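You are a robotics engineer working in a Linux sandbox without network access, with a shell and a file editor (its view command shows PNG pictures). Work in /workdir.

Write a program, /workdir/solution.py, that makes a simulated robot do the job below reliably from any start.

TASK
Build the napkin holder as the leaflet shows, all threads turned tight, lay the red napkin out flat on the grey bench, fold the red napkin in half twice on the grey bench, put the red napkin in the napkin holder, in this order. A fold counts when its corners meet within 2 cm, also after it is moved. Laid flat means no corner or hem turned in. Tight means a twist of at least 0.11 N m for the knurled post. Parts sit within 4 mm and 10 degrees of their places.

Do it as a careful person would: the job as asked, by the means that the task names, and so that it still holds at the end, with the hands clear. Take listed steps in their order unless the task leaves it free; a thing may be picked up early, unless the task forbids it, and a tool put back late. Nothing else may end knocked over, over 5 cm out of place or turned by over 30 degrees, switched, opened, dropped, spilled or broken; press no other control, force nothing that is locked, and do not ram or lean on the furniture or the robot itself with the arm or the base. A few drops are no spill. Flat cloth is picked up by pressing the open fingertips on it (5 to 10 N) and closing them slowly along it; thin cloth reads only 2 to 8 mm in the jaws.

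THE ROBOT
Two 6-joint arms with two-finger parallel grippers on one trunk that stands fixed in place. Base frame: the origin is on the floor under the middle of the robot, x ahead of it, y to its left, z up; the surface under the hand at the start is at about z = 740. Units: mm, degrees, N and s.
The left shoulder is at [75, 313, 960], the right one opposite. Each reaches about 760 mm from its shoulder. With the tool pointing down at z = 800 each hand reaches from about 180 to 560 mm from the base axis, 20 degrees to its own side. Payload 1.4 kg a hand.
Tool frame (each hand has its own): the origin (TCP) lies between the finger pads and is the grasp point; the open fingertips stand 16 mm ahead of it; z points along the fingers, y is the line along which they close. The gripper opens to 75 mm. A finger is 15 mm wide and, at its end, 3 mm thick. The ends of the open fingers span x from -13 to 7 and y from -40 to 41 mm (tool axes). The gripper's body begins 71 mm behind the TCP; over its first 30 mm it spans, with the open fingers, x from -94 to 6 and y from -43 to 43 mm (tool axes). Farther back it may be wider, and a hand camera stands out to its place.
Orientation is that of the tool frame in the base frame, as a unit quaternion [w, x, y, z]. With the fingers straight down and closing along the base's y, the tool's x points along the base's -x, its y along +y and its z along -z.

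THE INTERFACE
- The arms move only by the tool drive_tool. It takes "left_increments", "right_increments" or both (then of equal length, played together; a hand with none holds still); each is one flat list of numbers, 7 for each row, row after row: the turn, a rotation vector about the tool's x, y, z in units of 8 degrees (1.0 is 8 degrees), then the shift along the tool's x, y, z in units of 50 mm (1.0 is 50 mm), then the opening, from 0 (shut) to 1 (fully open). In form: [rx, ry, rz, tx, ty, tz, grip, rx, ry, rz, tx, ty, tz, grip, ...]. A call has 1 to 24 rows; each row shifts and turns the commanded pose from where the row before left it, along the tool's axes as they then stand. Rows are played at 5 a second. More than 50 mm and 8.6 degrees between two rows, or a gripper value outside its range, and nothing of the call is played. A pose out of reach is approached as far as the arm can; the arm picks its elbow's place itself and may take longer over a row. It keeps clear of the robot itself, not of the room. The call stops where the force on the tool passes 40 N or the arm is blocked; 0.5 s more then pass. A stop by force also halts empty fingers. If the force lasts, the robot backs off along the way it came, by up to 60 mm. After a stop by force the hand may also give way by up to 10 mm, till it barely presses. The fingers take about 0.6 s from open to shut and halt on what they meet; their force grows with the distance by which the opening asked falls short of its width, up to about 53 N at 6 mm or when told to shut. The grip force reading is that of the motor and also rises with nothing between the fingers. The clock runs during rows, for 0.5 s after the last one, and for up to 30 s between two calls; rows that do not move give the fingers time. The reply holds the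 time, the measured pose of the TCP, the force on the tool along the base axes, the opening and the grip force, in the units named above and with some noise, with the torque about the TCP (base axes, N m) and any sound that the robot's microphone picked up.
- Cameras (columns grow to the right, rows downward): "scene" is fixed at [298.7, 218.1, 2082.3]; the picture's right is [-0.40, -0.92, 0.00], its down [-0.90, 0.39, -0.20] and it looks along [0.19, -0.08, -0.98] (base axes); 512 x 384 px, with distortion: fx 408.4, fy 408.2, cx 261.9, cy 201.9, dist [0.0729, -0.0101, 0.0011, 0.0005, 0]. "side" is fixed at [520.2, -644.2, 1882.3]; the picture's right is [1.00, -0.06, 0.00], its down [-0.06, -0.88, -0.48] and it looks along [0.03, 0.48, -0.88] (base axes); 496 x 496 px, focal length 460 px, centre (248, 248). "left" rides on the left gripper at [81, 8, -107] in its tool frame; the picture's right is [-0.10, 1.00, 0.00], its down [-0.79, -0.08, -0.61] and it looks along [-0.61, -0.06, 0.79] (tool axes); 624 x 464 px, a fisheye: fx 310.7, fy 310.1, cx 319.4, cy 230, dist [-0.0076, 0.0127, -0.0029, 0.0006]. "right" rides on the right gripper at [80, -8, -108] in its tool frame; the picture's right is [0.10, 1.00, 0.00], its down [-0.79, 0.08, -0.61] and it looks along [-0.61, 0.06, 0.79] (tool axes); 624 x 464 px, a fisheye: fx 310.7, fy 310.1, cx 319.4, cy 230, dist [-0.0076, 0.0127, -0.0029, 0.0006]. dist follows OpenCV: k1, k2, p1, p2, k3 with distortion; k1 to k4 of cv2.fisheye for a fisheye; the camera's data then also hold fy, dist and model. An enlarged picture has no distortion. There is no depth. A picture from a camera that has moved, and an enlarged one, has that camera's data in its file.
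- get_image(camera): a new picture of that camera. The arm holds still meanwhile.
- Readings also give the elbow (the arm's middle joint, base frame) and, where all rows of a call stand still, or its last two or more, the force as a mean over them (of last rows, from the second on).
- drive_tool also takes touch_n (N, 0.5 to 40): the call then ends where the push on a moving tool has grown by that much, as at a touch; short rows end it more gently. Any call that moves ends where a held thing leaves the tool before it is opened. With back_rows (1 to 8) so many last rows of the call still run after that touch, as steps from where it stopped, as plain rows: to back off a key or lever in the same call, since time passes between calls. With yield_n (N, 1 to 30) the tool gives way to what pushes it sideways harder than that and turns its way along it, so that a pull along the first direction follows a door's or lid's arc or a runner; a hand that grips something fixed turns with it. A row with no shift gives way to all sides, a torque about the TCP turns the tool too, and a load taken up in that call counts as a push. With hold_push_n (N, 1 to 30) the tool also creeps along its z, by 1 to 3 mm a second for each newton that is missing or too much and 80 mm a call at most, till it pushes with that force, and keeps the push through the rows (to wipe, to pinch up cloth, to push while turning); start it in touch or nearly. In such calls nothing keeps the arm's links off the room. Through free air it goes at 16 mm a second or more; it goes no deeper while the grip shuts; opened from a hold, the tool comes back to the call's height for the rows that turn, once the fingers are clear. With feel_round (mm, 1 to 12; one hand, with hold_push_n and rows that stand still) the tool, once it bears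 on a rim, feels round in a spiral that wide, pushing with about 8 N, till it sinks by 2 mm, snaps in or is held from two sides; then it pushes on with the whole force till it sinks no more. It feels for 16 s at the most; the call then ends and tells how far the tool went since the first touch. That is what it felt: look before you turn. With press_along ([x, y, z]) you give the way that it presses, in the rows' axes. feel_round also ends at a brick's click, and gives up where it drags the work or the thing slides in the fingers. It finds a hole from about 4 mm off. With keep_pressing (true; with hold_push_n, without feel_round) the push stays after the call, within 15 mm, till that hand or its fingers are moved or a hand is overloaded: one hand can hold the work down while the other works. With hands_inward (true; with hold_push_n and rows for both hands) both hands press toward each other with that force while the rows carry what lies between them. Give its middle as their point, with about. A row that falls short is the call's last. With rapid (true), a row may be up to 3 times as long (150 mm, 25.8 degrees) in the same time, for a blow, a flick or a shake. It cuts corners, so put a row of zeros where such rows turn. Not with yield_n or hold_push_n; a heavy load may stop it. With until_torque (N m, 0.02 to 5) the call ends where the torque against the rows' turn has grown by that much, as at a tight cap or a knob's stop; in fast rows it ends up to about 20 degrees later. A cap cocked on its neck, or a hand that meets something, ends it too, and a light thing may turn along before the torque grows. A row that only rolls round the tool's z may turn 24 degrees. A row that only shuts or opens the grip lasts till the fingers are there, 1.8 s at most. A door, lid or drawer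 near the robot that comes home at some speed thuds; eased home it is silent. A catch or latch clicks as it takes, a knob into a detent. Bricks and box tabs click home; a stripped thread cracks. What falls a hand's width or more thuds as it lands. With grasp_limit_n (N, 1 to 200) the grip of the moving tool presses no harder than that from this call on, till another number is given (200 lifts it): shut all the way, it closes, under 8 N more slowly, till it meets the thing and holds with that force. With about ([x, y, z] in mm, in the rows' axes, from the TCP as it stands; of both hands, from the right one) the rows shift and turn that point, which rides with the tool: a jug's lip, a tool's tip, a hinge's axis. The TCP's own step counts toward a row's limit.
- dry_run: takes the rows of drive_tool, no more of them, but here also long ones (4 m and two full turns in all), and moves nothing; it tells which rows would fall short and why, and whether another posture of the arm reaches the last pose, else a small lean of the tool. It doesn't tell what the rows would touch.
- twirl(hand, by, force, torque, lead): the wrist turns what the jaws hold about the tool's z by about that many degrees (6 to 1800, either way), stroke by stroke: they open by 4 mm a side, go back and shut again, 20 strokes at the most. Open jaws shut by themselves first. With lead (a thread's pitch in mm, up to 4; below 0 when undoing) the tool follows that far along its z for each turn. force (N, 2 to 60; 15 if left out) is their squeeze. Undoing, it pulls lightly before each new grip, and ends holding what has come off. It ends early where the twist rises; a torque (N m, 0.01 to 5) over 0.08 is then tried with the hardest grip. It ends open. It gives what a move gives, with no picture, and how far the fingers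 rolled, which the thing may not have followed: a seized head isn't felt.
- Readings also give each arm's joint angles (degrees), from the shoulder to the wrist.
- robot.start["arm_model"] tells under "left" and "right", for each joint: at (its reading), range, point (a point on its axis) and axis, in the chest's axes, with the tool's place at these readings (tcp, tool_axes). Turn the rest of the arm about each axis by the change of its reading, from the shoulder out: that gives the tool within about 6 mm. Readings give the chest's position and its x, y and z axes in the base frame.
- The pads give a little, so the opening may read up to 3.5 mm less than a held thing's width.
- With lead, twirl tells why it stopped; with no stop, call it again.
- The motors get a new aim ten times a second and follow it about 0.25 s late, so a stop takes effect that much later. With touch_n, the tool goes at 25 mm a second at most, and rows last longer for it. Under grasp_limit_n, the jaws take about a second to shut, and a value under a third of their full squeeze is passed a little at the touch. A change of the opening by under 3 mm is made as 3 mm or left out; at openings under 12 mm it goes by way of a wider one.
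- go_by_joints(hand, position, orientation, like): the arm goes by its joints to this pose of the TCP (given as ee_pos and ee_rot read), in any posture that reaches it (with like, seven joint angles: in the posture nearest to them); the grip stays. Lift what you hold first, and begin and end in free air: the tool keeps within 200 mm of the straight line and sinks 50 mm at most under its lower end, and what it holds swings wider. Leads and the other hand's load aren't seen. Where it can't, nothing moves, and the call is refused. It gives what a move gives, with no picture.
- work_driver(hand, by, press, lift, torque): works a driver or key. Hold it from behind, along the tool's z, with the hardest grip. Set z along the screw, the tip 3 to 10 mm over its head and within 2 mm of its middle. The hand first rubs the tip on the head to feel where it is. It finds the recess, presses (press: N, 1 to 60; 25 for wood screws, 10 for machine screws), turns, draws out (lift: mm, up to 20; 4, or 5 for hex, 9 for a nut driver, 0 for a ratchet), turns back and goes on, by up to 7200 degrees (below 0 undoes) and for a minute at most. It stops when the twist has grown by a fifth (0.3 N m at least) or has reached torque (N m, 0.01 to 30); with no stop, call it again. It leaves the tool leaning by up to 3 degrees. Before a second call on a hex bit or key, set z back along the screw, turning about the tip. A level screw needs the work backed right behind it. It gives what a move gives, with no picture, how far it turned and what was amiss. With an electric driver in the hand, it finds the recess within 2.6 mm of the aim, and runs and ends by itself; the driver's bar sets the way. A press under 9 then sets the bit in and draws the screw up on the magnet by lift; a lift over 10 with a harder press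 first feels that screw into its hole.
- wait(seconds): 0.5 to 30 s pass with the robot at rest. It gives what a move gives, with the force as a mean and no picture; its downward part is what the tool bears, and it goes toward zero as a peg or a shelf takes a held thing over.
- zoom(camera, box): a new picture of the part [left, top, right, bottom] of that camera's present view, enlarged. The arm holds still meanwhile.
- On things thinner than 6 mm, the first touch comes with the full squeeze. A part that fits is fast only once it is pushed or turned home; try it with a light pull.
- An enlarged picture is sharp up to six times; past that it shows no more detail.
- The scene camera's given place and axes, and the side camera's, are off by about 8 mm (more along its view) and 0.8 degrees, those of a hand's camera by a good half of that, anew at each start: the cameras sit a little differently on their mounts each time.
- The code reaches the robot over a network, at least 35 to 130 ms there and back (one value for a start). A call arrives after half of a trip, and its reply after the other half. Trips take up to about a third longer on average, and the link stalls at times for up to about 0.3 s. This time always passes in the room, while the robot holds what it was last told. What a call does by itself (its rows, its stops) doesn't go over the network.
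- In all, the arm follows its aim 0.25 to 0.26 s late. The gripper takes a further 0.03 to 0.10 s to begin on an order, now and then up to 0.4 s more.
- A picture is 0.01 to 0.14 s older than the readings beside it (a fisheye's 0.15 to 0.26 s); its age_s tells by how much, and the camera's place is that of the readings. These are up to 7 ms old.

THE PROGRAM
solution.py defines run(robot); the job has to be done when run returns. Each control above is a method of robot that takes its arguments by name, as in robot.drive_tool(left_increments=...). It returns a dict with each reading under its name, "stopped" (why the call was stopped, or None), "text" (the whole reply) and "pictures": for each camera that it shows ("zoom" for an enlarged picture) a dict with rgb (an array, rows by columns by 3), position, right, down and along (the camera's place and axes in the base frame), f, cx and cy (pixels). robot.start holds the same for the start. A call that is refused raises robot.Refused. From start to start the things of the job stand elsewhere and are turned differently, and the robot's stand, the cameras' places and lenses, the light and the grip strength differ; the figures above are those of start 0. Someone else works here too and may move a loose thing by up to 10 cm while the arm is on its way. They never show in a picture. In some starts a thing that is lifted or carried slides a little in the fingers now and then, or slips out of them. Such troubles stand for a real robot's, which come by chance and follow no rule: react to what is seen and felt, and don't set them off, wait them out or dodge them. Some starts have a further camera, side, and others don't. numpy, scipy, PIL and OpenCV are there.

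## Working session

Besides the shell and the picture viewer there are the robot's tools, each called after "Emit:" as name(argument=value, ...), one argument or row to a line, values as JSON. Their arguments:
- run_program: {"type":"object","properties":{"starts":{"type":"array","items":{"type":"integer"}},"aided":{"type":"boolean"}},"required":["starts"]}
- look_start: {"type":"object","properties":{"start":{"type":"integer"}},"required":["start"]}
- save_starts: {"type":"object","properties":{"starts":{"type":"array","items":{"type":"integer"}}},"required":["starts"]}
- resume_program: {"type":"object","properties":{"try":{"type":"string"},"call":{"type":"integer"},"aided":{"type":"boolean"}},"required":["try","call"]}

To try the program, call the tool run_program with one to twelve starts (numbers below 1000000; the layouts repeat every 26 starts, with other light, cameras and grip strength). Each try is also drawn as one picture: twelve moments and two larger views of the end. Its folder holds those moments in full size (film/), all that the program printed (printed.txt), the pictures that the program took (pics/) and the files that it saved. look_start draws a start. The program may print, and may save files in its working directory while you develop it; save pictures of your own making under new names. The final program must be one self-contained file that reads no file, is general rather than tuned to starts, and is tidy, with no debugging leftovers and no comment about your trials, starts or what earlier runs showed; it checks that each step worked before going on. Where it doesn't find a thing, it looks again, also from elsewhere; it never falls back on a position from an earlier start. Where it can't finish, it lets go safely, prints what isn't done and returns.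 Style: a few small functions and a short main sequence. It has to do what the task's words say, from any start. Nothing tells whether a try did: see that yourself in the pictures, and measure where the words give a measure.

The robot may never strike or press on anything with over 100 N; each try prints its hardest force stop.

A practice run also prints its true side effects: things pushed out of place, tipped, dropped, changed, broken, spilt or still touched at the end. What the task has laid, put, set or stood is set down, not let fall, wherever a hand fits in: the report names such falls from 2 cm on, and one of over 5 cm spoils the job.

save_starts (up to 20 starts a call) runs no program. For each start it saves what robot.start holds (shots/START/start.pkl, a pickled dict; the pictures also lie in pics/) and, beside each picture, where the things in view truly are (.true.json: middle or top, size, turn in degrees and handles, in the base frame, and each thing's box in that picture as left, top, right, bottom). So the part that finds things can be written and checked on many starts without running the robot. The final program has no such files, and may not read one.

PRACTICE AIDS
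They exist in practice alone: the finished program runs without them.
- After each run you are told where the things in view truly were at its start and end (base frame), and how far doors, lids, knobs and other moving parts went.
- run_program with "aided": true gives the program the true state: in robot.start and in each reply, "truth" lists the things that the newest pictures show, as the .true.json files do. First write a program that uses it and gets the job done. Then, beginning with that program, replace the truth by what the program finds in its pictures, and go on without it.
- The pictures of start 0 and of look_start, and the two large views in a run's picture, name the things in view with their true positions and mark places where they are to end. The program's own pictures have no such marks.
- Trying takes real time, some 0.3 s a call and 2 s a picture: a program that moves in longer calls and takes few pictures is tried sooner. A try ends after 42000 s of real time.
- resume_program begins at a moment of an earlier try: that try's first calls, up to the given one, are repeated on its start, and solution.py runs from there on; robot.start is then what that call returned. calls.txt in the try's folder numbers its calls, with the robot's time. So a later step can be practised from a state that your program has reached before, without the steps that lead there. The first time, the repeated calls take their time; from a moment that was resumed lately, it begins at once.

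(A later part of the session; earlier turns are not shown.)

Emit:
run_program(
  starts=[60,69,76,91,92,82,79,84,88,97,98,167],
  aided=true,
)

```text
start 60: the program ran to its end; ended at 1706 s after 1201 calls; force stops 1, the hardest at 40 N; side effects: none; picture: runs/170_start60/film.png
truly, at the start (base frame, mm): napkin holder middle [523.0, -342.0, 752.0], turned 75.0 degrees; name plate middle [291.0, 477.0, 769.0], turned -104.0 degrees; wire rail middle [477.0, 466.0, 778.0], turned -104.0 degrees; knurled post middle [356.0, 544.0, 756.0], turned 10.0 degrees; wire rail middle [460.0, 398.0, 778.0], turned -104.0 degrees; knurled post middle [406.0, 316.0, 751.0], turned 87.0 degrees; red napkin middle [411.0, 100.0, 759.0], its own corners [[458.0, 125.0, 741.0], [488.0, 13.0, 741.0], [351.0, 32.0, 741.0], [333.0, 243.0, 741.0]], 23% lying open; grey bench top [598.0, 30.0, 740.0], turned -90.0 degrees; napkin holder top [523.0, -342.0, 752.0], turned 75.0 degrees; rail board middle [415.0, 446.0, 755.0], turned -104.0 degrees
truly, at the end (base frame, mm): napkin holder middle [394.0, -188.0, 752.0], turned 79.0 degrees; name plate middle [523.0, -213.0, 772.0], turned 79.0 degrees; wire rail middle [370.0, -316.0, 782.0], turned -101.0 degrees; knurled post middle [277.0, -105.0, 780.0], turned -54.0 degrees; wire rail middle [418.0, -60.0, 782.0], turned 79.0 degrees; knurled post middle [255.0, -223.0, 780.0], turned -94.0 degrees; red napkin middle [408.0, -202.0, 755.0], its own corners [[507.0, -144.0, 753.0], [515.0, -141.0, 756.0], [520.0, -135.0, 754.0], [520.0, -140.0, 753.0]], 26% lying open; grey bench top [598.0, 30.0, 740.0], turned -90.0 degrees; napkin holder top [394.0, -188.0, 752.0], turned 79.0 degrees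; rail board middle [418.0, 446.0, 755.0], turned -106.0 degrees
drag [a rail does not come up as i] [a rail does not snap in] [a rail does not snap in] [a rail has shifted in the ri] BUILT24 1:23 r 2:31 r 3:72 H 4:98 FLAT34 5:98 F 6:(6,9) b1,1,2 w 7:(13,14) b10,8,7 T 8:(13,15) b8,7,8 F 9:<17> e15 drag 10:<17> e15 STOW 11:<20> e16 DONE45 STOW15 12:<16> e13 noplan END | 48min

start 69: the program ran to its end; ended at 2190 s after 1409 calls; force stops 1, the hardest at 40 N; side effects: none; picture: runs/170_start69/film.png
truly, at the start (base frame, mm): napkin holder middle [461.0, -195.0, 752.0], turned 15.0 degrees; name plate middle [250.0, 475.0, 769.0], turned -92.0 degrees; wire rail middle [434.0, 505.0, 778.0], turned -92.0 degrees; knurled post middle [270.0, 379.0, 754.0], turned 39.0 degrees; wire rail middle [432.0, 435.0, 778.0], turned -92.0 degrees; knurled post middle [377.0, 469.0, 760.0], turned -175.0 degrees; red napkin middle [386.0, 178.0, 758.0], its own corners [[421.0, 222.0, 740.0], [493.0, 129.0, 742.0], [401.0, 69.0, 741.0], [250.0, 282.0, 741.0]], 29% lying open; grey bench top [598.0, 80.0, 740.0], turned -90.0 degrees; napkin holder top [461.0, -195.0, 752.0], turned 15.0 degrees; rail board middle [378.0, 471.0, 755.0], turned -92.0 degrees
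truly, at the end (base frame, mm): napkin holder middle [433.0, -226.0, 752.0], turned 13.0 degrees; name plate middle [461.0, -353.0, 772.0], turned 13.0 degrees; wire rail middle [306.0, -254.0, 781.0], turned 13.0 degrees; knurled post middle [346.0, -112.0, 780.0], turned -172.0 degrees; wire rail middle [560.0, -198.0, 782.0], turned -168.0 degrees; knurled post middle [463.0, -86.0, 780.0], turned -49.0 degrees; red napkin middle [400.0, 159.0, 745.0], its own corners [[462.0, 301.0, 744.0], [214.0, 306.0, 745.0], [320.0, -20.0, 741.0], [457.0, 25.0, 750.0]], 68% lying open; grey bench top [598.0, 80.0, 740.0], turned -90.0 degrees; napkin holder top [433.0, -226.0, 752.0], turned 13.0 degrees; rail board middle [383.0, 460.0, 755.0], turned -88.0 degrees; teal t-shirt middle [832.0, 250.0, 781.0], its own corners (two of the hem, then the upper outer ends) [[788.0, 114.0, 742.0], [813.0, 250.0, 741.0], [909.0, 164.0, 743.0], [753.0, 180.0, 741.0]], the middle of its top edge [841.0, 389.0, 749.0], 13% lying open; leaflet middle [827.0, -177.0, 873.0], turned -90.0 degrees
drag [a post slipped out of the le] [a rail does not come up as i] [a rail slipped out of the le] [the left hand missed a rail] [a rail does not come up as i] [a rail slipped out of the le] BUILT23 1:29 r 2:28 r 3:72 r 4:74 r 5:71 i* 6:71 H 7:95 i* 8:95 s 9:100 FLAT40 10:100 F 11:(1,1) b1,-0,-1 w 12:(6,8) b6,7,5 T 13:(7,8) b6,3,4 w* 14:(7,8) b6,6,4 F 15:<15> e26 R 16:<20> e33 [the corners of the second fo] 17:<20> r 18:<48> r 19:(11,19) r* 20:27 r 21:47 r 22:55 r 23:55 r STOPPED END | 75min

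start 76: the program ran to its end; ended at 464 s after 341 calls; force stops 0; side effects: none; picture: runs/170_start76/film.png
truly, at the start (base frame, mm): napkin holder middle [486.0, -257.0, 752.0], turned -97.0 degrees; name plate middle [358.0, 464.0, 769.0], turned -79.0 degrees; wire rail middle [531.0, 533.0, 778.0], turned -79.0 degrees; knurled post middle [359.0, 379.0, 757.0], turned -148.0 degrees; wire rail middle [544.0, 464.0, 778.0], turned -79.0 degrees; knurled post middle [506.0, 401.0, 755.0], turned 0.0 degrees; red napkin middle [453.0, 189.0, 762.0], its own corners [[496.0, 220.0, 740.0], [535.0, 120.0, 741.0], [419.0, 118.0, 746.0], [359.0, 324.0, 741.0]], 22% lying open; grey bench top [648.0, 80.0, 740.0], turned -90.0 degrees; napkin holder top [486.0, -257.0, 752.0], turned -97.0 degrees; rail board middle [483.0, 488.0, 755.0], turned -79.0 degrees
truly, at the end (base frame, mm): napkin holder middle [376.0, -350.0, 752.0], turned -95.0 degrees; name plate middle [357.0, 464.0, 769.0], turned -79.0 degrees; wire rail middle [531.0, 533.0, 778.0], turned -79.0 degrees; knurled post middle [388.0, 279.0, 751.0], turned 87.0 degrees; wire rail middle [544.0, 464.0, 778.0], turned -79.0 degrees; knurled post middle [511.0, -302.0, 780.0], turned -158.0 degrees; red napkin middle [451.0, 189.0, 760.0], its own corners [[496.0, 220.0, 740.0], [535.0, 120.0, 741.0], [406.0, 124.0, 750.0], [354.0, 321.0, 741.0]], 23% lying open; grey bench top [648.0, 80.0, 740.0], turned -90.0 degrees; napkin holder top [376.0, -350.0, 752.0], turned -95.0 degrees; rail board middle [483.0, 488.0, 755.0], turned -79.0 degrees
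drag [a post slipped out of the le] [no hand can get at a post] [no hand can get at a post] [no hand can get at a post] [no hand can get at a post] [no hand can get at a post] [no hand can get at a post] [no hand can get at a post] [no hand can get at a post] [no hand can get at a post] [no hand can get at a post] END | 11min

start 91: the program ran to its end; ended at 1507 s after 1103 calls; force stops 0; side effects: none; picture: runs/170_start91/film.png
truly, at the start (base frame, mm): napkin holder middle [520.0, -267.0, 752.0], turned 100.0 degrees; name plate middle [360.0, 339.0, 769.0], turned -75.0 degrees; wire rail middle [527.0, 421.0, 778.0], turned -75.0 degrees; knurled post middle [559.0, 469.0, 758.0], turned 120.0 degrees; wire rail middle [545.0, 354.0, 778.0], turned -75.0 degrees; knurled post middle [415.0, 379.0, 760.0], turned 112.0 degrees; red napkin middle [511.0, 86.0, 758.0], its own corners [[548.0, 121.0, 741.0], [614.0, 32.0, 744.0], [482.0, 15.0, 741.0], [401.0, 209.0, 741.0]], 28% lying open; grey bench top [648.0, 30.0, 740.0], turned -90.0 degrees; napkin holder top [520.0, -267.0, 752.0], turned 100.0 degrees; rail board middle [483.0, 373.0, 755.0], turned -75.0 degrees
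truly, at the end (base frame, mm): napkin holder middle [373.0, -208.0, 752.0], turned 76.0 degrees; name plate middle [500.0, -240.0, 772.0], turned -104.0 degrees; wire rail middle [342.0, -334.0, 781.0], turned -104.0 degrees; knurled post middle [261.0, -118.0, 780.0], turned -67.0 degrees; wire rail middle [404.0, -82.0, 782.0], turned -104.0 degrees; knurled post middle [232.0, -235.0, 780.0], turned -173.0 degrees; red napkin middle [380.0, -217.0, 755.0], its own corners [[493.0, -154.0, 754.0], [492.0, -155.0, 755.0], [487.0, -155.0, 767.0], [482.0, -158.0, 753.0]], 26% lying open; grey bench top [648.0, 30.0, 740.0], turned -90.0 degrees; napkin holder top [373.0, -208.0, 752.0], turned 76.0 degrees; rail board middle [478.0, 371.0, 755.0], turned -74.0 degrees
drag BUILT21 1:28 r 2:70 H 3:96 FLAT27 4:96 F 5:(7,13) b-1,-0,-1 w 6:(11,19) b6,7,6 T 7:(10,18) b7,7,6 F 8:<19> e11 drag 9:<19> e12 drag [the holder cannot be brought] 10:<19> e11 STOW 11:<20> e13 DONE48 STOW11 12:<15> e15 noplan END | 53min

start 92: the program ran to its end; ended at 2096 s after 1435 calls; force stops 3, the hardest at 59 N; side effects: none; picture: runs/170_start92/film.png
truly, at the start (base frame, mm): napkin holder middle [437.0, -298.0, 752.0], turned -122.0 degrees; name plate middle [284.0, 411.0, 769.0], turned -92.0 degrees; wire rail middle [468.0, 439.0, 778.0], turned -92.0 degrees; knurled post middle [289.0, 495.0, 757.0], turned 114.0 degrees; wire rail middle [466.0, 369.0, 778.0], turned -92.0 degrees; knurled post middle [457.0, 323.0, 757.0], turned -28.0 degrees; red napkin middle [434.0, 101.0, 759.0], its own corners [[484.0, 131.0, 740.0], [519.0, 39.0, 755.0], [391.0, 11.0, 741.0], [346.0, 251.0, 741.0]], 30% lying open; grey bench top [598.0, 30.0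, 740.0], turned -90.0 degrees; napkin holder top [437.0, -298.0, 752.0], turned -122.0 degrees; rail board middle [412.0, 406.0, 755.0], turned -92.0 degrees
truly, at the end (base frame, mm): napkin holder middle [416.0, -152.0, 752.0], turned -103.0 degrees; name plate middle [289.0, -123.0, 772.0], turned -102.0 degrees; wire rail middle [445.0, -25.0, 782.0], turned -103.0 degrees; knurled post middle [530.0, -239.0, 780.0], turned -7.0 degrees; wire rail middle [387.0, -278.0, 782.0], turned 77.0 degrees; knurled post middle [556.0, -122.0, 780.0], turned -168.0 degrees; red napkin middle [419.0, -158.0, 755.0], its own corners [[520.0, -94.0, 753.0], [527.0, -95.0, 763.0], [533.0, -93.0, 755.0], [529.0, -96.0, 754.0]], 26% lying open; grey bench top [598.0, 30.0, 740.0], turned -90.0 degrees; napkin holder top [416.0, -152.0, 752.0], turned -103.0 degrees; rail board middle [407.0, 404.0, 755.0], turned -92.0 degrees
drag [a post slipped out of the le] [a rail does not snap in] BUILT23 1:30 r 2:47 r 3:71 i* 4:71 i* 5:70 H 6:93 i* 7:93 i* 8:93 r 9:75 i* 10:75 i* 11:75 H 12:95 i* 13:95 s 14:99 i* 15:100 r 16:76 H 17:97 i* 18:97 s 19:99 FLAT48 20:99 F 21:(4,9) b0,-0,0 w 22:(6,13) b5,5,7 T 23:(6,13) b6,6,7 F 24:<12> e15 drag 25:<12> e14 STOW 26:<13> e13 DONE57 STOW 27:<14> e12 STOW 28:<13> e13 STOW 29:<13> e12 END | 62min

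start 82: the program ran to its end; ended at 2511 s after 1585 calls; force stops 0; side effects: none; picture: runs/170_start82/film.png
truly, at the start (base frame, mm): napkin holder middle [493.0, -431.0, 752.0], turned -65.0 degrees; name plate middle [315.0, 323.0, 769.0], turned -82.0 degrees; wire rail middle [492.0, 382.0, 778.0], turned -82.0 degrees; knurled post middle [305.0, 249.0, 757.0], turned -168.0 degrees; wire rail middle [501.0, 313.0, 778.0], turned -82.0 degrees; knurled post middle [445.0, 208.0, 751.0], turned -136.0 degrees; red napkin middle [421.0, -10.0, 756.0], its own corners [[456.0, 13.0, 741.0], [494.0, -91.0, 741.0], [396.0, -113.0, 741.0], [346.0, 128.0, 741.0]], 27% lying open; grey bench top [598.0, -70.0, 740.0], turned -90.0 degrees; napkin holder top [493.0, -431.0, 752.0], turned -65.0 degrees; rail board middle [442.0, 340.0, 755.0], turned -82.0 degrees
truly, at the end (base frame, mm): napkin holder middle [404.0, -356.0, 752.0], turned -88.0 degrees; name plate middle [274.0, -362.0, 772.0], turned -88.0 degrees; wire rail middle [399.0, -226.0, 782.0], turned -88.0 degrees; knurled post middle [536.0, -411.0, 780.0], turned 130.0 degrees; wire rail middle [409.0, -486.0, 782.0], turned -88.0 degrees; knurled post middle [532.0, -291.0, 780.0], turned 72.0 degrees; red napkin middle [427.0, 45.0, 743.0], its own corners [[510.0, 133.0, 741.0], [514.0, 133.0, 744.0], [516.0, 140.0, 741.0], [519.0, 130.0, 742.0]], 26% lying open; grey bench top [598.0, -70.0, 740.0], turned -90.0 degrees; napkin holder top [404.0, -356.0, 752.0], turned -88.0 degrees; rail board middle [439.0, 336.0, 755.0], turned -81.0 degrees
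drag [the holder cannot be brought] drag [the right hand cannot reach ] BUILT20 1:27 drag TWIST-pop [the holder is not where it w] 2:27 r 3:51 r 4:73 H 5:98 s 6:97 s 7:95 s 8:96 r 9:73 i* 10:74 i* 11:73 H 12:90 s 13:90 s 14:87 s 15:97 i* 16:98 s 17:98 H 18:93 s 19:93 s 20:94 s 21:94 s 22:95 r 23:74 i* 24:73 r 25:73 H 26:95 r 27:74 i* 28:73 i* 29:74 H 30:92 s 31:93 s 32:85 H 33:89 s 34:90 s 35:96 r 36:74 H 37:95 s 38:98 i* 39:98 FLAT68 40:98 F 41:(2,4) b-0,1,-1 w 42:(10,14) b10,9,7 T 43:(9,14) b10,7,9 F STOPPED END | 79min

start 79: the program ran to its end; ended at 2340 s after 1568 calls; force stops 0; side effects: none; picture: runs/170_start79/film.png
truly, at the start (base frame, mm): napkin holder middle [490.0, -264.0, 752.0], turned 151.0 degrees; name plate middle [290.0, 413.0, 769.0], turned -98.0 degrees; wire rail middle [476.0, 424.0, 778.0], turned -98.0 degrees; knurled post middle [364.0, 348.0, 760.0], turned -4.0 degrees; wire rail middle [467.0, 354.0, 778.0], turned -98.0 degrees; knurled post middle [311.0, 574.0, 751.0], turned -22.0 degrees; red napkin middle [478.0, 102.0, 761.0], its own corners [[535.0, 163.0, 741.0], [587.0, 61.0, 757.0], [469.0, 2.0, 741.0], [337.0, 195.0, 741.0]], 28% lying open; grey bench top [598.0, 30.0, 740.0], turned -90.0 degrees; napkin holder top [490.0, -264.0, 752.0], turned 151.0 degrees; rail board middle [417.0, 396.0, 755.0], turned -98.0 degrees
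truly, at the end (base frame, mm): napkin holder middle [368.0, -283.0, 752.0], turned 99.0 degrees; name plate middle [497.0, -262.0, 772.0], turned -81.0 degrees; wire rail middle [389.0, -412.0, 782.0], turned 99.0 degrees; knurled post middle [231.0, -245.0, 780.0], turned -72.0 degrees; wire rail middle [348.0, -155.0, 781.0], turned 99.0 degrees; knurled post middle [250.0, -363.0, 780.0], turned -63.0 degrees; red napkin middle [429.0, 79.0, 742.0], its own corners [[218.0, -40.0, 744.0], [340.0, 306.0, 741.0], [537.0, 231.0, 742.0], [444.0, -123.0, 744.0]], 74% lying open; grey bench top [598.0, 30.0, 740.0], turned -90.0 degrees; napkin holder top [368.0, -283.0, 752.0], turned 99.0 degrees; rail board middle [423.0, 393.0, 755.0], turned -94.0 degrees; teal t-shirt middle [832.0, 200.0, 781.0], its own corners (two of the hem, then the upper outer ends) [[788.0, 64.0, 742.0], [813.0, 200.0, 741.0], [909.0, 114.0, 743.0], [753.0, 130.0, 741.0]], the middle of its top edge [841.0, 339.0, 749.0], 13% lying open
drag BUILT19 1:28 r 2:48 H 3:97 FLAT24 4:97 F 5:(4,13) b1,0,-1 w 6:(9,14) b6,8,9 T 7:(9,14) b4,5,8 F 8:<13> e14 drag [a rail does not snap in] [a rail has shifted in the ri] 9:<13> e156 [the corners of the second fo] 10:<13> drag 11:<13> r 12:26 r 13:35 r 14:64 H 15:82 s 16:77 s 17:75 r 18:56 H 19:85 s 20:87 s 21:85 H 22:80 s 23:93 s 24:96 s 25:96 s 26:97 r 27:75 r 28:76 i* STOPPED END | 75min

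start 84: the program ran to its end; ended at 2378 s after 1578 calls; force stops 2, the hardest at 40 N; side effects: none; picture: runs/170_start84/film.png
truly, at the start (base frame, mm): napkin holder middle [403.0, -390.0, 752.0], turned -173.0 degrees; name plate middle [292.0, 275.0, 769.0], turned -68.0 degrees; wire rail middle [449.0, 375.0, 778.0], turned -68.0 degrees; knurled post middle [372.0, 245.0, 760.0], turned -41.0 degrees; wire rail middle [475.0, 310.0, 778.0], turned -68.0 degrees; knurled post middle [231.0, 359.0, 751.0], turned 111.0 degrees; red napkin middle [383.0, 43.0, 759.0], its own corners [[432.0, 77.0, 740.0], [462.0, -41.0, 752.0], [358.0, -62.0, 741.0], [289.0, 183.0, 741.0]], 24% lying open; grey bench top [548.0, -70.0, 740.0], turned -90.0 degrees; napkin holder top [403.0, -390.0, 752.0], turned -173.0 degrees; rail board middle [411.0, 322.0, 755.0], turned -68.0 degrees
truly, at the end (base frame, mm): napkin holder middle [460.0, -392.0, 752.0], turned -177.0 degrees; name plate middle [453.0, -263.0, 772.0], turned -177.0 degrees; wire rail middle [590.0, -384.0, 781.0], turned 3.0 degrees; knurled post middle [408.0, -525.0, 780.0], turned -64.0 degrees; wire rail middle [330.0, -399.0, 781.0], turned -177.0 degrees; knurled post middle [528.0, -518.0, 780.0], turned -97.0 degrees; red napkin middle [379.0, -8.0, 743.0], its own corners [[208.0, -194.0, 742.0], [234.0, 161.0, 754.0], [559.0, 180.0, 743.0], [556.0, -188.0, 741.0]], 88% lying open; grey bench top [548.0, -70.0, 740.0], turned -90.0 degrees; napkin holder top [460.0, -392.0, 752.0], turned -177.0 degrees; rail board middle [410.0, 321.0, 755.0], turned -68.0 degrees
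BUILT19 1:28 r 2:54 H 3:95 s 4:99 FLAT25 5:99 F 6:(2,3) b-0,-0,1 w 7:(7,10) b8,11,12 T 8:(7,10) b8,11,10 F 9:<14> e20 drag TWIST [the holder is not where it w] 10:<14> e20 drag [the holder cannot be brought] 11:<14> e20 drag [the holder cannot be brought] 12:<14> e20 STOW 13:<15> e21 STOW15 [a pinch did not take] 14:<13> e22 STOW15 [a pinch did not take] 15:<13> e21 STOW15 [a pinch did not take] 16:<13> e21 STOW11 [a pinch did not take] 17:<14> e21 STOW15 [a pinch did not take] 18:<13> e21 STOW15 [a pinch did not take] 19:<13> r* 20:34 drag 21:34 r 22:29 r 23:47 r 24:62 H 25:96 FLAT60 26:96 F 27:(3,10) b-1,-0,2 w 28:(9,12) b7,9,5 T 29:(9,12) b6,9,4 F 30:<16> e32 [the corners of the second fo] 31:<16> u 32:48 r 33:69 H STOPPED END | 77min

start 88: the program ran to its end; ended at 1540 s after 1043 calls; force stops 1, the hardest at 40 N; side effects: none; picture: runs/170_start88/film.png
truly, at the start (base frame, mm): napkin holder middle [385.0, -357.0, 752.0], turned -92.0 degrees; name plate middle [312.0, 307.0, 769.0], turned -79.0 degrees; wire rail middle [485.0, 377.0, 778.0], turned -79.0 degrees; knurled post middle [399.0, 236.0, 757.0], turned -136.0 degrees; wire rail middle [499.0, 308.0, 778.0], turned -79.0 degrees; knurled post middle [513.0, 241.0, 751.0], turned -82.0 degrees; red napkin middle [450.0, -8.0, 758.0], its own corners [[498.0, 38.0, 740.0], [540.0, -72.0, 742.0], [405.0, -80.0, 741.0], [360.0, 121.0, 741.0]], 28% lying open; grey bench top [598.0, -70.0, 740.0], turned -90.0 degrees; napkin holder top [385.0, -357.0, 752.0], turned -92.0 degrees; rail board middle [438.0, 332.0, 755.0], turned -79.0 degrees
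truly, at the end (base frame, mm): napkin holder middle [451.0, -261.0, 752.0], turned -73.0 degrees; name plate middle [327.0, -299.0, 772.0], turned -73.0 degrees; wire rail middle [413.0, -136.0, 782.0], turned -73.0 degrees; knurled post middle [558.0, -166.0, 780.0], turned 0.0 degrees; wire rail middle [488.0, -385.0, 782.0], turned -73.0 degrees; knurled post middle [592.0, -281.0, 780.0], turned 28.0 degrees; red napkin middle [451.0, -269.0, 755.0], its own corners [[519.0, -160.0, 753.0], [520.0, -160.0, 757.0], [522.0, -166.0, 758.0], [508.0, -167.0, 753.0]], 26% lying open; grey bench top [598.0, -70.0, 740.0], turned -90.0 degrees; napkin holder top [451.0, -261.0, 752.0], turned -73.0 degrees; rail board middle [433.0, 327.0, 755.0], turned -78.0 degrees
BUILT19 1:28 r 2:33 r 3:43 r 4:45 r 5:77 H 6:97 FLAT32 7:97 F 8:(2,4) b-0,1,1 w 9:(9,10) b7,10,10 T 10:(9,10) b7,11,10 F 11:<13> e12 drag 12:<13> e12 drag [the holder cannot be brought] 13:<13> e11 drag [the holder cannot be brought] 14:<13> e11 STOW20 15:<13> e10 DONE43 STOW 16:<15> e10 STOW 17:<16> e12 STOW 18:<15> e15 END | 49min

start 97: the program ran to its end; ended at 2066 s after 1391 calls; force stops 6, the hardest at 55 N; side effects: none; picture: runs/170_start97/film.png
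truly, at the start (base frame, mm): napkin holder middle [399.0, -265.0, 752.0], turned 2.0 degrees; name plate middle [217.0, 411.0, 769.0], turned -84.0 degrees; wire rail middle [395.0, 465.0, 778.0], turned -84.0 degrees; knurled post middle [298.0, 352.0, 760.0], turned -40.0 degrees; wire rail middle [403.0, 395.0, 778.0], turned -84.0 degrees; knurled post middle [180.0, 363.0, 751.0], turned 176.0 degrees; red napkin middle [383.0, 66.0, 758.0], its own corners [[417.0, 91.0, 741.0], [483.0, 8.0, 751.0], [388.0, -43.0, 741.0], [258.0, 171.0, 741.0]], 26% lying open; grey bench top [548.0, 30.0, 740.0], turned -90.0 degrees; napkin holder top [399.0, -265.0, 752.0], turned 2.0 degrees; rail board middle [344.0, 424.0, 755.0], turned -84.0 degrees
truly, at the end (base frame, mm): napkin holder middle [402.0, -192.0, 752.0], turned 10.0 degrees; name plate middle [424.0, -320.0, 772.0], turned 10.0 degrees; wire rail middle [274.0, -214.0, 781.0], turned -170.0 degrees; knurled post middle [321.0, -74.0, 780.0], turned 14.0 degrees; wire rail middle [530.0, -169.0, 782.0], turned -170.0 degrees; knurled post middle [439.0, -53.0, 780.0], turned 156.0 degrees; red napkin middle [432.0, -189.0, 755.0], its own corners [[483.0, -78.0, 763.0], [490.0, -77.0, 756.0], [486.0, -71.0, 754.0], [481.0, -78.0, 753.0]], 26% lying open; grey bench top [548.0, 30.0, 740.0], turned -90.0 degrees; napkin holder top [402.0, -192.0, 752.0], turned 10.0 degrees; rail board middle [349.0, 411.0, 755.0], turned -76.0 degrees
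[no hand can get at a post] [the fingers of the two hands] [the fingers of the two hands] BUILT21 1:26 r 2:76 H 3:92 s 4:99 FLAT27 5:99 F 6:(3,5) b1,1,0 w 7:(10,12) b11,9,6 T 8:(10,12) b11,5,6 F 9:<14> e14 drag 10:<14> e13 STOW [a pinch did not take] 11:<12> e18 STOW [a pinch did not take] 12:<13> e18 STOW20 [a pinch did not take] 13:<13> e16 STOW [a pinch did not take] 14:<13> e19 STOW [a pinch did not take] 15:<13> e18 STOW20 [a pinch did not take] 16:<13> drag 17:<13> drag 18:<13> u 19:48 r 20:53 H 21:96 s 22:99 FLAT51 23:99 F 24:(4,8) b1,0,0 w 25:(14,19) b16,11,8 T 26:(13,18) b16,12,7 F 27:<19> e17 drag 28:<19> e17 STOW 29:<12> e17 DONE62 noplan END | 62min

start 98: the program ran to its end; ended at 2350 s after 1464 calls; force stops 0; side effects: none; picture: runs/170_start98/film.png
truly, at the start (base frame, mm): napkin holder middle [451.0, -466.0, 752.0], turned -122.0 degrees; name plate middle [275.0, 363.0, 769.0], turned -108.0 degrees; wire rail middle [460.0, 340.0, 778.0], turned -108.0 degrees; knurled post middle [276.0, 273.0, 757.0], turned -168.0 degrees; wire rail middle [438.0, 273.0, 778.0], turned -108.0 degrees; knurled post middle [346.0, 338.0, 760.0], turned -74.0 degrees; red napkin middle [431.0, -68.0, 760.0], its own corners [[463.0, -26.0, 740.0], [546.0, -103.0, 748.0], [434.0, -144.0, 741.0], [282.0, 14.0, 741.0]], 29% lying open; grey bench top [598.0, -70.0, 740.0], turned -90.0 degrees; napkin holder top [451.0, -466.0, 752.0], turned -122.0 degrees; rail board middle [397.0, 324.0, 755.0], turned -108.0 degrees
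truly, at the end (base frame, mm): napkin holder middle [341.0, -459.0, 752.0], turned -97.0 degrees; name plate middle [212.0, -442.0, 772.0], turned -97.0 degrees; wire rail middle [358.0, -330.0, 782.0], turned 83.0 degrees; knurled post middle [477.0, -417.0, 780.0], turned -79.0 degrees; wire rail middle [324.0, -588.0, 782.0], turned 83.0 degrees; knurled post middle [462.0, -536.0, 780.0], turned -49.0 degrees; red napkin middle [441.0, -35.0, 743.0], its own corners [[536.0, -115.0, 747.0], [525.0, -120.0, 742.0], [533.0, -123.0, 746.0], [537.0, -120.0, 747.0]], 26% lying open; grey bench top [598.0, -70.0, 740.0], turned -90.0 degrees; napkin holder top [341.0, -459.0, 752.0], turned -97.0 degrees; rail board middle [402.0, 335.0, 755.0], turned -102.0 degrees
drag BUILT19 1:29 r 2:57 r 3:74 H 4:74 s 5:69 r 6:56 H 7:82 s 8:83 s 9:83 H 10:71 i* 11:72 i* 12:72 T 13:73 s 14:75 r 15:66 i* 16:67 i* 17:66 H 18:91 s 19:95 FLAT48 20:95 F 21:(19,29) b11,20,25 [the corners of the first fol] 22:(19,29) u 23:78 H 24:92 s 25:94 s 26:97 s 27:94 s 28:93 H 29:86 s 30:87 s 31:83 r 32:69 H 33:88 s 34:92 s 35:95 s 36:95 s 37:99 FLAT68 38:99 F 39:(2,5) b-1,1,0 w 40:(9,17) b12,8,6 T 41:(10,17) b12,9,6 F STOPPED END | 76min

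start 167: the program ran to its end; ended at 1710 s after 1220 calls; force stops 1, the hardest at 40 N; side effects: none; picture: runs/170_start167/film.png
truly, at the start (base frame, mm): napkin holder middle [503.0, -443.0, 752.0], turned 88.0 degrees; name plate middle [421.0, 345.0, 769.0], turned -110.0 degrees; wire rail middle [605.0, 315.0, 778.0], turned -110.0 degrees; knurled post middle [527.0, 320.0, 760.0], turned 72.0 degrees; wire rail middle [581.0, 249.0, 778.0], turned -110.0 degrees; knurled post middle [341.0, 263.0, 751.0], turned 38.0 degrees; red napkin middle [532.0, -27.0, 758.0], its own corners [[565.0, 5.0, 741.0], [623.0, -92.0, 744.0], [531.0, -133.0, 741.0], [401.0, 71.0, 741.0]], 27% lying open; grey bench top [698.0, -120.0, 740.0], turned -90.0 degrees; napkin holder top [503.0, -443.0, 752.0], turned 88.0 degrees; rail board middle [542.0, 301.0, 755.0], turned -110.0 degrees
truly, at the end (base frame, mm): napkin holder middle [473.0, -215.0, 752.0], turned 67.0 degrees; name plate middle [594.0, -267.0, 772.0], turned -113.0 degrees; wire rail middle [422.0, -335.0, 781.0], turned -113.0 degrees; knurled post middle [377.0, -109.0, 780.0], turned 138.0 degrees; wire rail middle [524.0, -96.0, 782.0], turned -113.0 degrees; knurled post middle [330.0, -220.0, 780.0], turned 102.0 degrees; red napkin middle [484.0, -222.0, 755.0], its own corners [[598.0, -159.0, 753.0], [604.0, -159.0, 754.0], [601.0, -191.0, 758.0], [591.0, -189.0, 759.0]], 28% lying open; grey bench top [698.0, -120.0, 740.0], turned -90.0 degrees; napkin holder top [473.0, -215.0, 752.0], turned 67.0 degrees; rail board middle [531.0, 300.0, 755.0], turned -111.0 degrees
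drag BUILT17 1:27 r 2:26 r 3:30 r 4:19 r 5:24 r 6:22 r 7:28 r 8:74 H 9:97 FLAT43 10:97 F 11:(2,9) b1,0,1 w 12:(11,13) b10,8,6 T 13:(11,13) b10,7,7 F 14:<13> e16 drag TWIST-pop [the holder is not where it w] 15:<13> e16 drag 16:<13> e16 drag 17:<13> e15 STOW 18:<10> e14 DONE54 STOW11 19:<18> e35 STOW 20:<29> e54 STOW 21:<33> e60 END | 61min
```

```bash
cd /workdir; for s in 97 84; do grep -A60 -m1 "STORY STOW" runs/170_start$s/log.txt | grep "floors\|scooped\|stopped\|seen\|ST from\|signs" | cut -c1-210 | head -22; echo; done
```

```text
ST from   5  14 x 193  194  190  180 y  86   87   83   87 z -1  -1   1  -1 21 [317. 140. 742.] [ 338. -155.  828.]
   seen left [ 9 -1] 0.93493134 0.8690649224806202
   seen right [ 8 18] 0.85903835 0.8834228515625
   floors [(array([-4.7,  0.5, -0.7]), array([-4., -0., 10.])), (array([-0.9,  0.7,  2.4]), array([1., 2., 8.]))]
   [866 stopped] stopped in row 3 (left hand): the force on the tool passed its limit at 40 N (the readings are from after the stop); the commanded pose is now the mea
   [867 stopped] stopped in row 2 (left hand): the force on the tool passed its limit at 48 N (the readings are from after the stop); the commanded pose is now the mea
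   scooped stopped in row 3 (left hand): the force on the tool passed i [3.9, 2.3] [(array([-14.9,   1.7,   0.6]), array([-1., -2.,  3.])), (array([-0.7, -1. ,  4.3]), array([ 0.,  0., -0.]))]
   signs [18.  2. -5. 17. 13.  1.  7.  9.]
ST from   5  12 x 196  196  189  184 y  69   70   70   72 z -1   0   1  -1 25 [298. 135. 742.] [ 338. -155.  828.]
   seen left [ 7 -5] 0.9478897 0.850830078125
   seen right [18 -5] 0.83363605 0.89581298828125
   floors [(array([-3.6,  1. , -0.6]), array([-2.,  1.,  6.])), (array([-2.1, -1.1,  2. ]), array([-1., -1.,  7.]))]
   [900 stopped] stopped in row 5 (left hand): the force on the tool passed its limit at 52 N (the readings are from after the stop); the commanded pose is now the mea
   [901 stopped] stopped in row 2 (left hand): the force on the tool passed its limit at 49 N (the readings are from after the stop); the commanded pose is now the mea
   scooped stopped in row 5 (left hand): the force on the tool passed i [6.9, 2.3] [(array([-18.8,   1.7,   1.5]), array([-2., -1.,  4.])), (array([-1.5, -2. ,  2.8]), array([ 0.,  0., -0.]))]
   signs [18.  2. -6. 14. 16.  2.  8.  8.]
ST from   5  13 x 197  197  188  184 y  75   77   75   77 z -1   0   2  -1 17 [281. 128. 742.] [ 338. -155.  828.]
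   seen left [ 4 -4] 0.9629565 0.85809326171875
   seen right [13 -2] 0.84200853 0.9168701171875
   floors [(array([-3.1,  1.3, -0.2]), array([-5.,  0., 10.])), (array([-0.6, -0.1,  1.4]), array([-6., -6., 11.]))]
   scooped None [0.0, 3.7] [(array([-17.5,   4.9,  -1.7]), array([-14.,   3.,  28.])), (array([6.1, 5.2, 2.9]), array([-2., -0.,  4.]))]
   signs [16.  3. -8. 13. 15.  1.  7.  7.]

ST from   7  14 x 193  195  190  182 y  87   81   77   86 z -1   1   3  -1 27 [353.  33. 742.] [ 318. -226.  828.]
   seen left [ 3 -3] 0.91501176 0.8912353515625
   seen right [9 7] 0.88708895 0.8397216796875
   floors [(array([-1.1,  1.5,  1. ]), array([-3.,  3.,  9.])), (array([-3.1, -1.2,  1. ]), array([-4., -1.,  6.]))]
   scooped None [1.8, 2.4] [(array([-11. ,   4.9,  -0.3]), array([-9.,  5., 18.])), (array([2.8, 1.6, 2.7]), array([-1.,  1.,  4.]))]
   signs [ 21.   4. -12.  20.  20.   3.  12.  13.]
ST from   8  15 x 196  196  189  183 y  78   75   81   82 z -1   1   3  -1 28 [ 340. -234.  754.] [ 318. -226.  828.]
   seen left [-18  -8] 0.066213906 0.9434814453125
   seen right [-1 -7] 0.7069766 0.89990234375
   floors [(array([-1.2,  0.5,  1.3]), array([ 5., -5.,  4.])), (array([-3.9,  0.5, -0.6]), array([-4.,  0.,  9.]))]
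   scooped None [1.4, 0.0] [(array([ 6.8, -0.2,  0.8]), array([ 0., -1.,  4.])), (array([ 4.4, -3.1,  1.1]), array([0., 0., 4.]))]
   signs [14.  3. -9. 14. 22.  1. 11. 12.]
ST from   4  13 x 192  193  184  181 y  83   82   87   87 z -1   2   2  -1 30 [ 342. -232.  754.] [ 318. -226.  828.]
   seen left [-18  15] -0.02227498 0.9443359375
   seen right [-2 -1] 0.7227627 0.89459228515625
   floors [(array([0.1, 2.6, 0.3]), array([-5.,  8.,  7.])), (array([-3.6,  0.2, -1. ]), array([-1., -1., 10.]))]
   [972 stopped] stopped in row 4 (right hand): the force on the tool passed its limit at 40 N (the readings are from after the stop); the commanded pose is now the me
   scooped stopped in row 4 (right hand): the force on the tool passed  [0.0, 0.0] [(array([8.3, 0.9, 0.7]), array([ 2., -3.,  3.])), (array([ 2.8, -3.3,  1.7]), array([-2.,  0.,  5.]))]
   signs [13.  2. -6. 11. 21.  0. 11. 10.]
ST from   4  13 x 193  193  184  181 y  84   82   88   88 z -1   2   2  -1 30 [ 342. -232.  754.] [ 318. -226.  828.]
   seen left [-18  11] 0.00047295593 0.93768310546875
   seen right [-3 -3] 0.7143893 0.89434814453125
```

```bash
cd /workdir; ls runs/170_start97/n1[01]_* runs/170_start84/n1[34]_*; ./py - <<'E'
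import cv2,numpy as np,glob
fs=sorted(glob.glob('/workdir/runs/170_start97/n10_*jpg'))+sorted(glob.glob('/workdir/runs/170_start84/n13_*jpg'))
im=[cv2.resize(cv2.imread(f),(520,387)) for f in fs][:6]
while len(im)<6: im.append(im[0]*0)
cv2.imwrite('/workdir/a.png',np.vstack([np.hstack(im[:3]),np.hstack(im[3:])]))
E
```

```text
runs/170_start84/n13_before_left.jpg
runs/170_start84/n13_shut_left.jpg
runs/170_start84/n13_shut_right.jpg
runs/170_start84/n14_before_left.jpg
runs/170_start84/n14_shut_left.jpg
runs/170_start84/n14_shut_right.jpg
runs/170_start97/n10_before_left.jpg
runs/170_start97/n10_shut_left.jpg
runs/170_start97/n10_shut_right.jpg
runs/170_start97/n11_before_left.jpg
runs/170_start97/n11_shut_left.jpg
runs/170_start97/n11_shut_right.jpg
```

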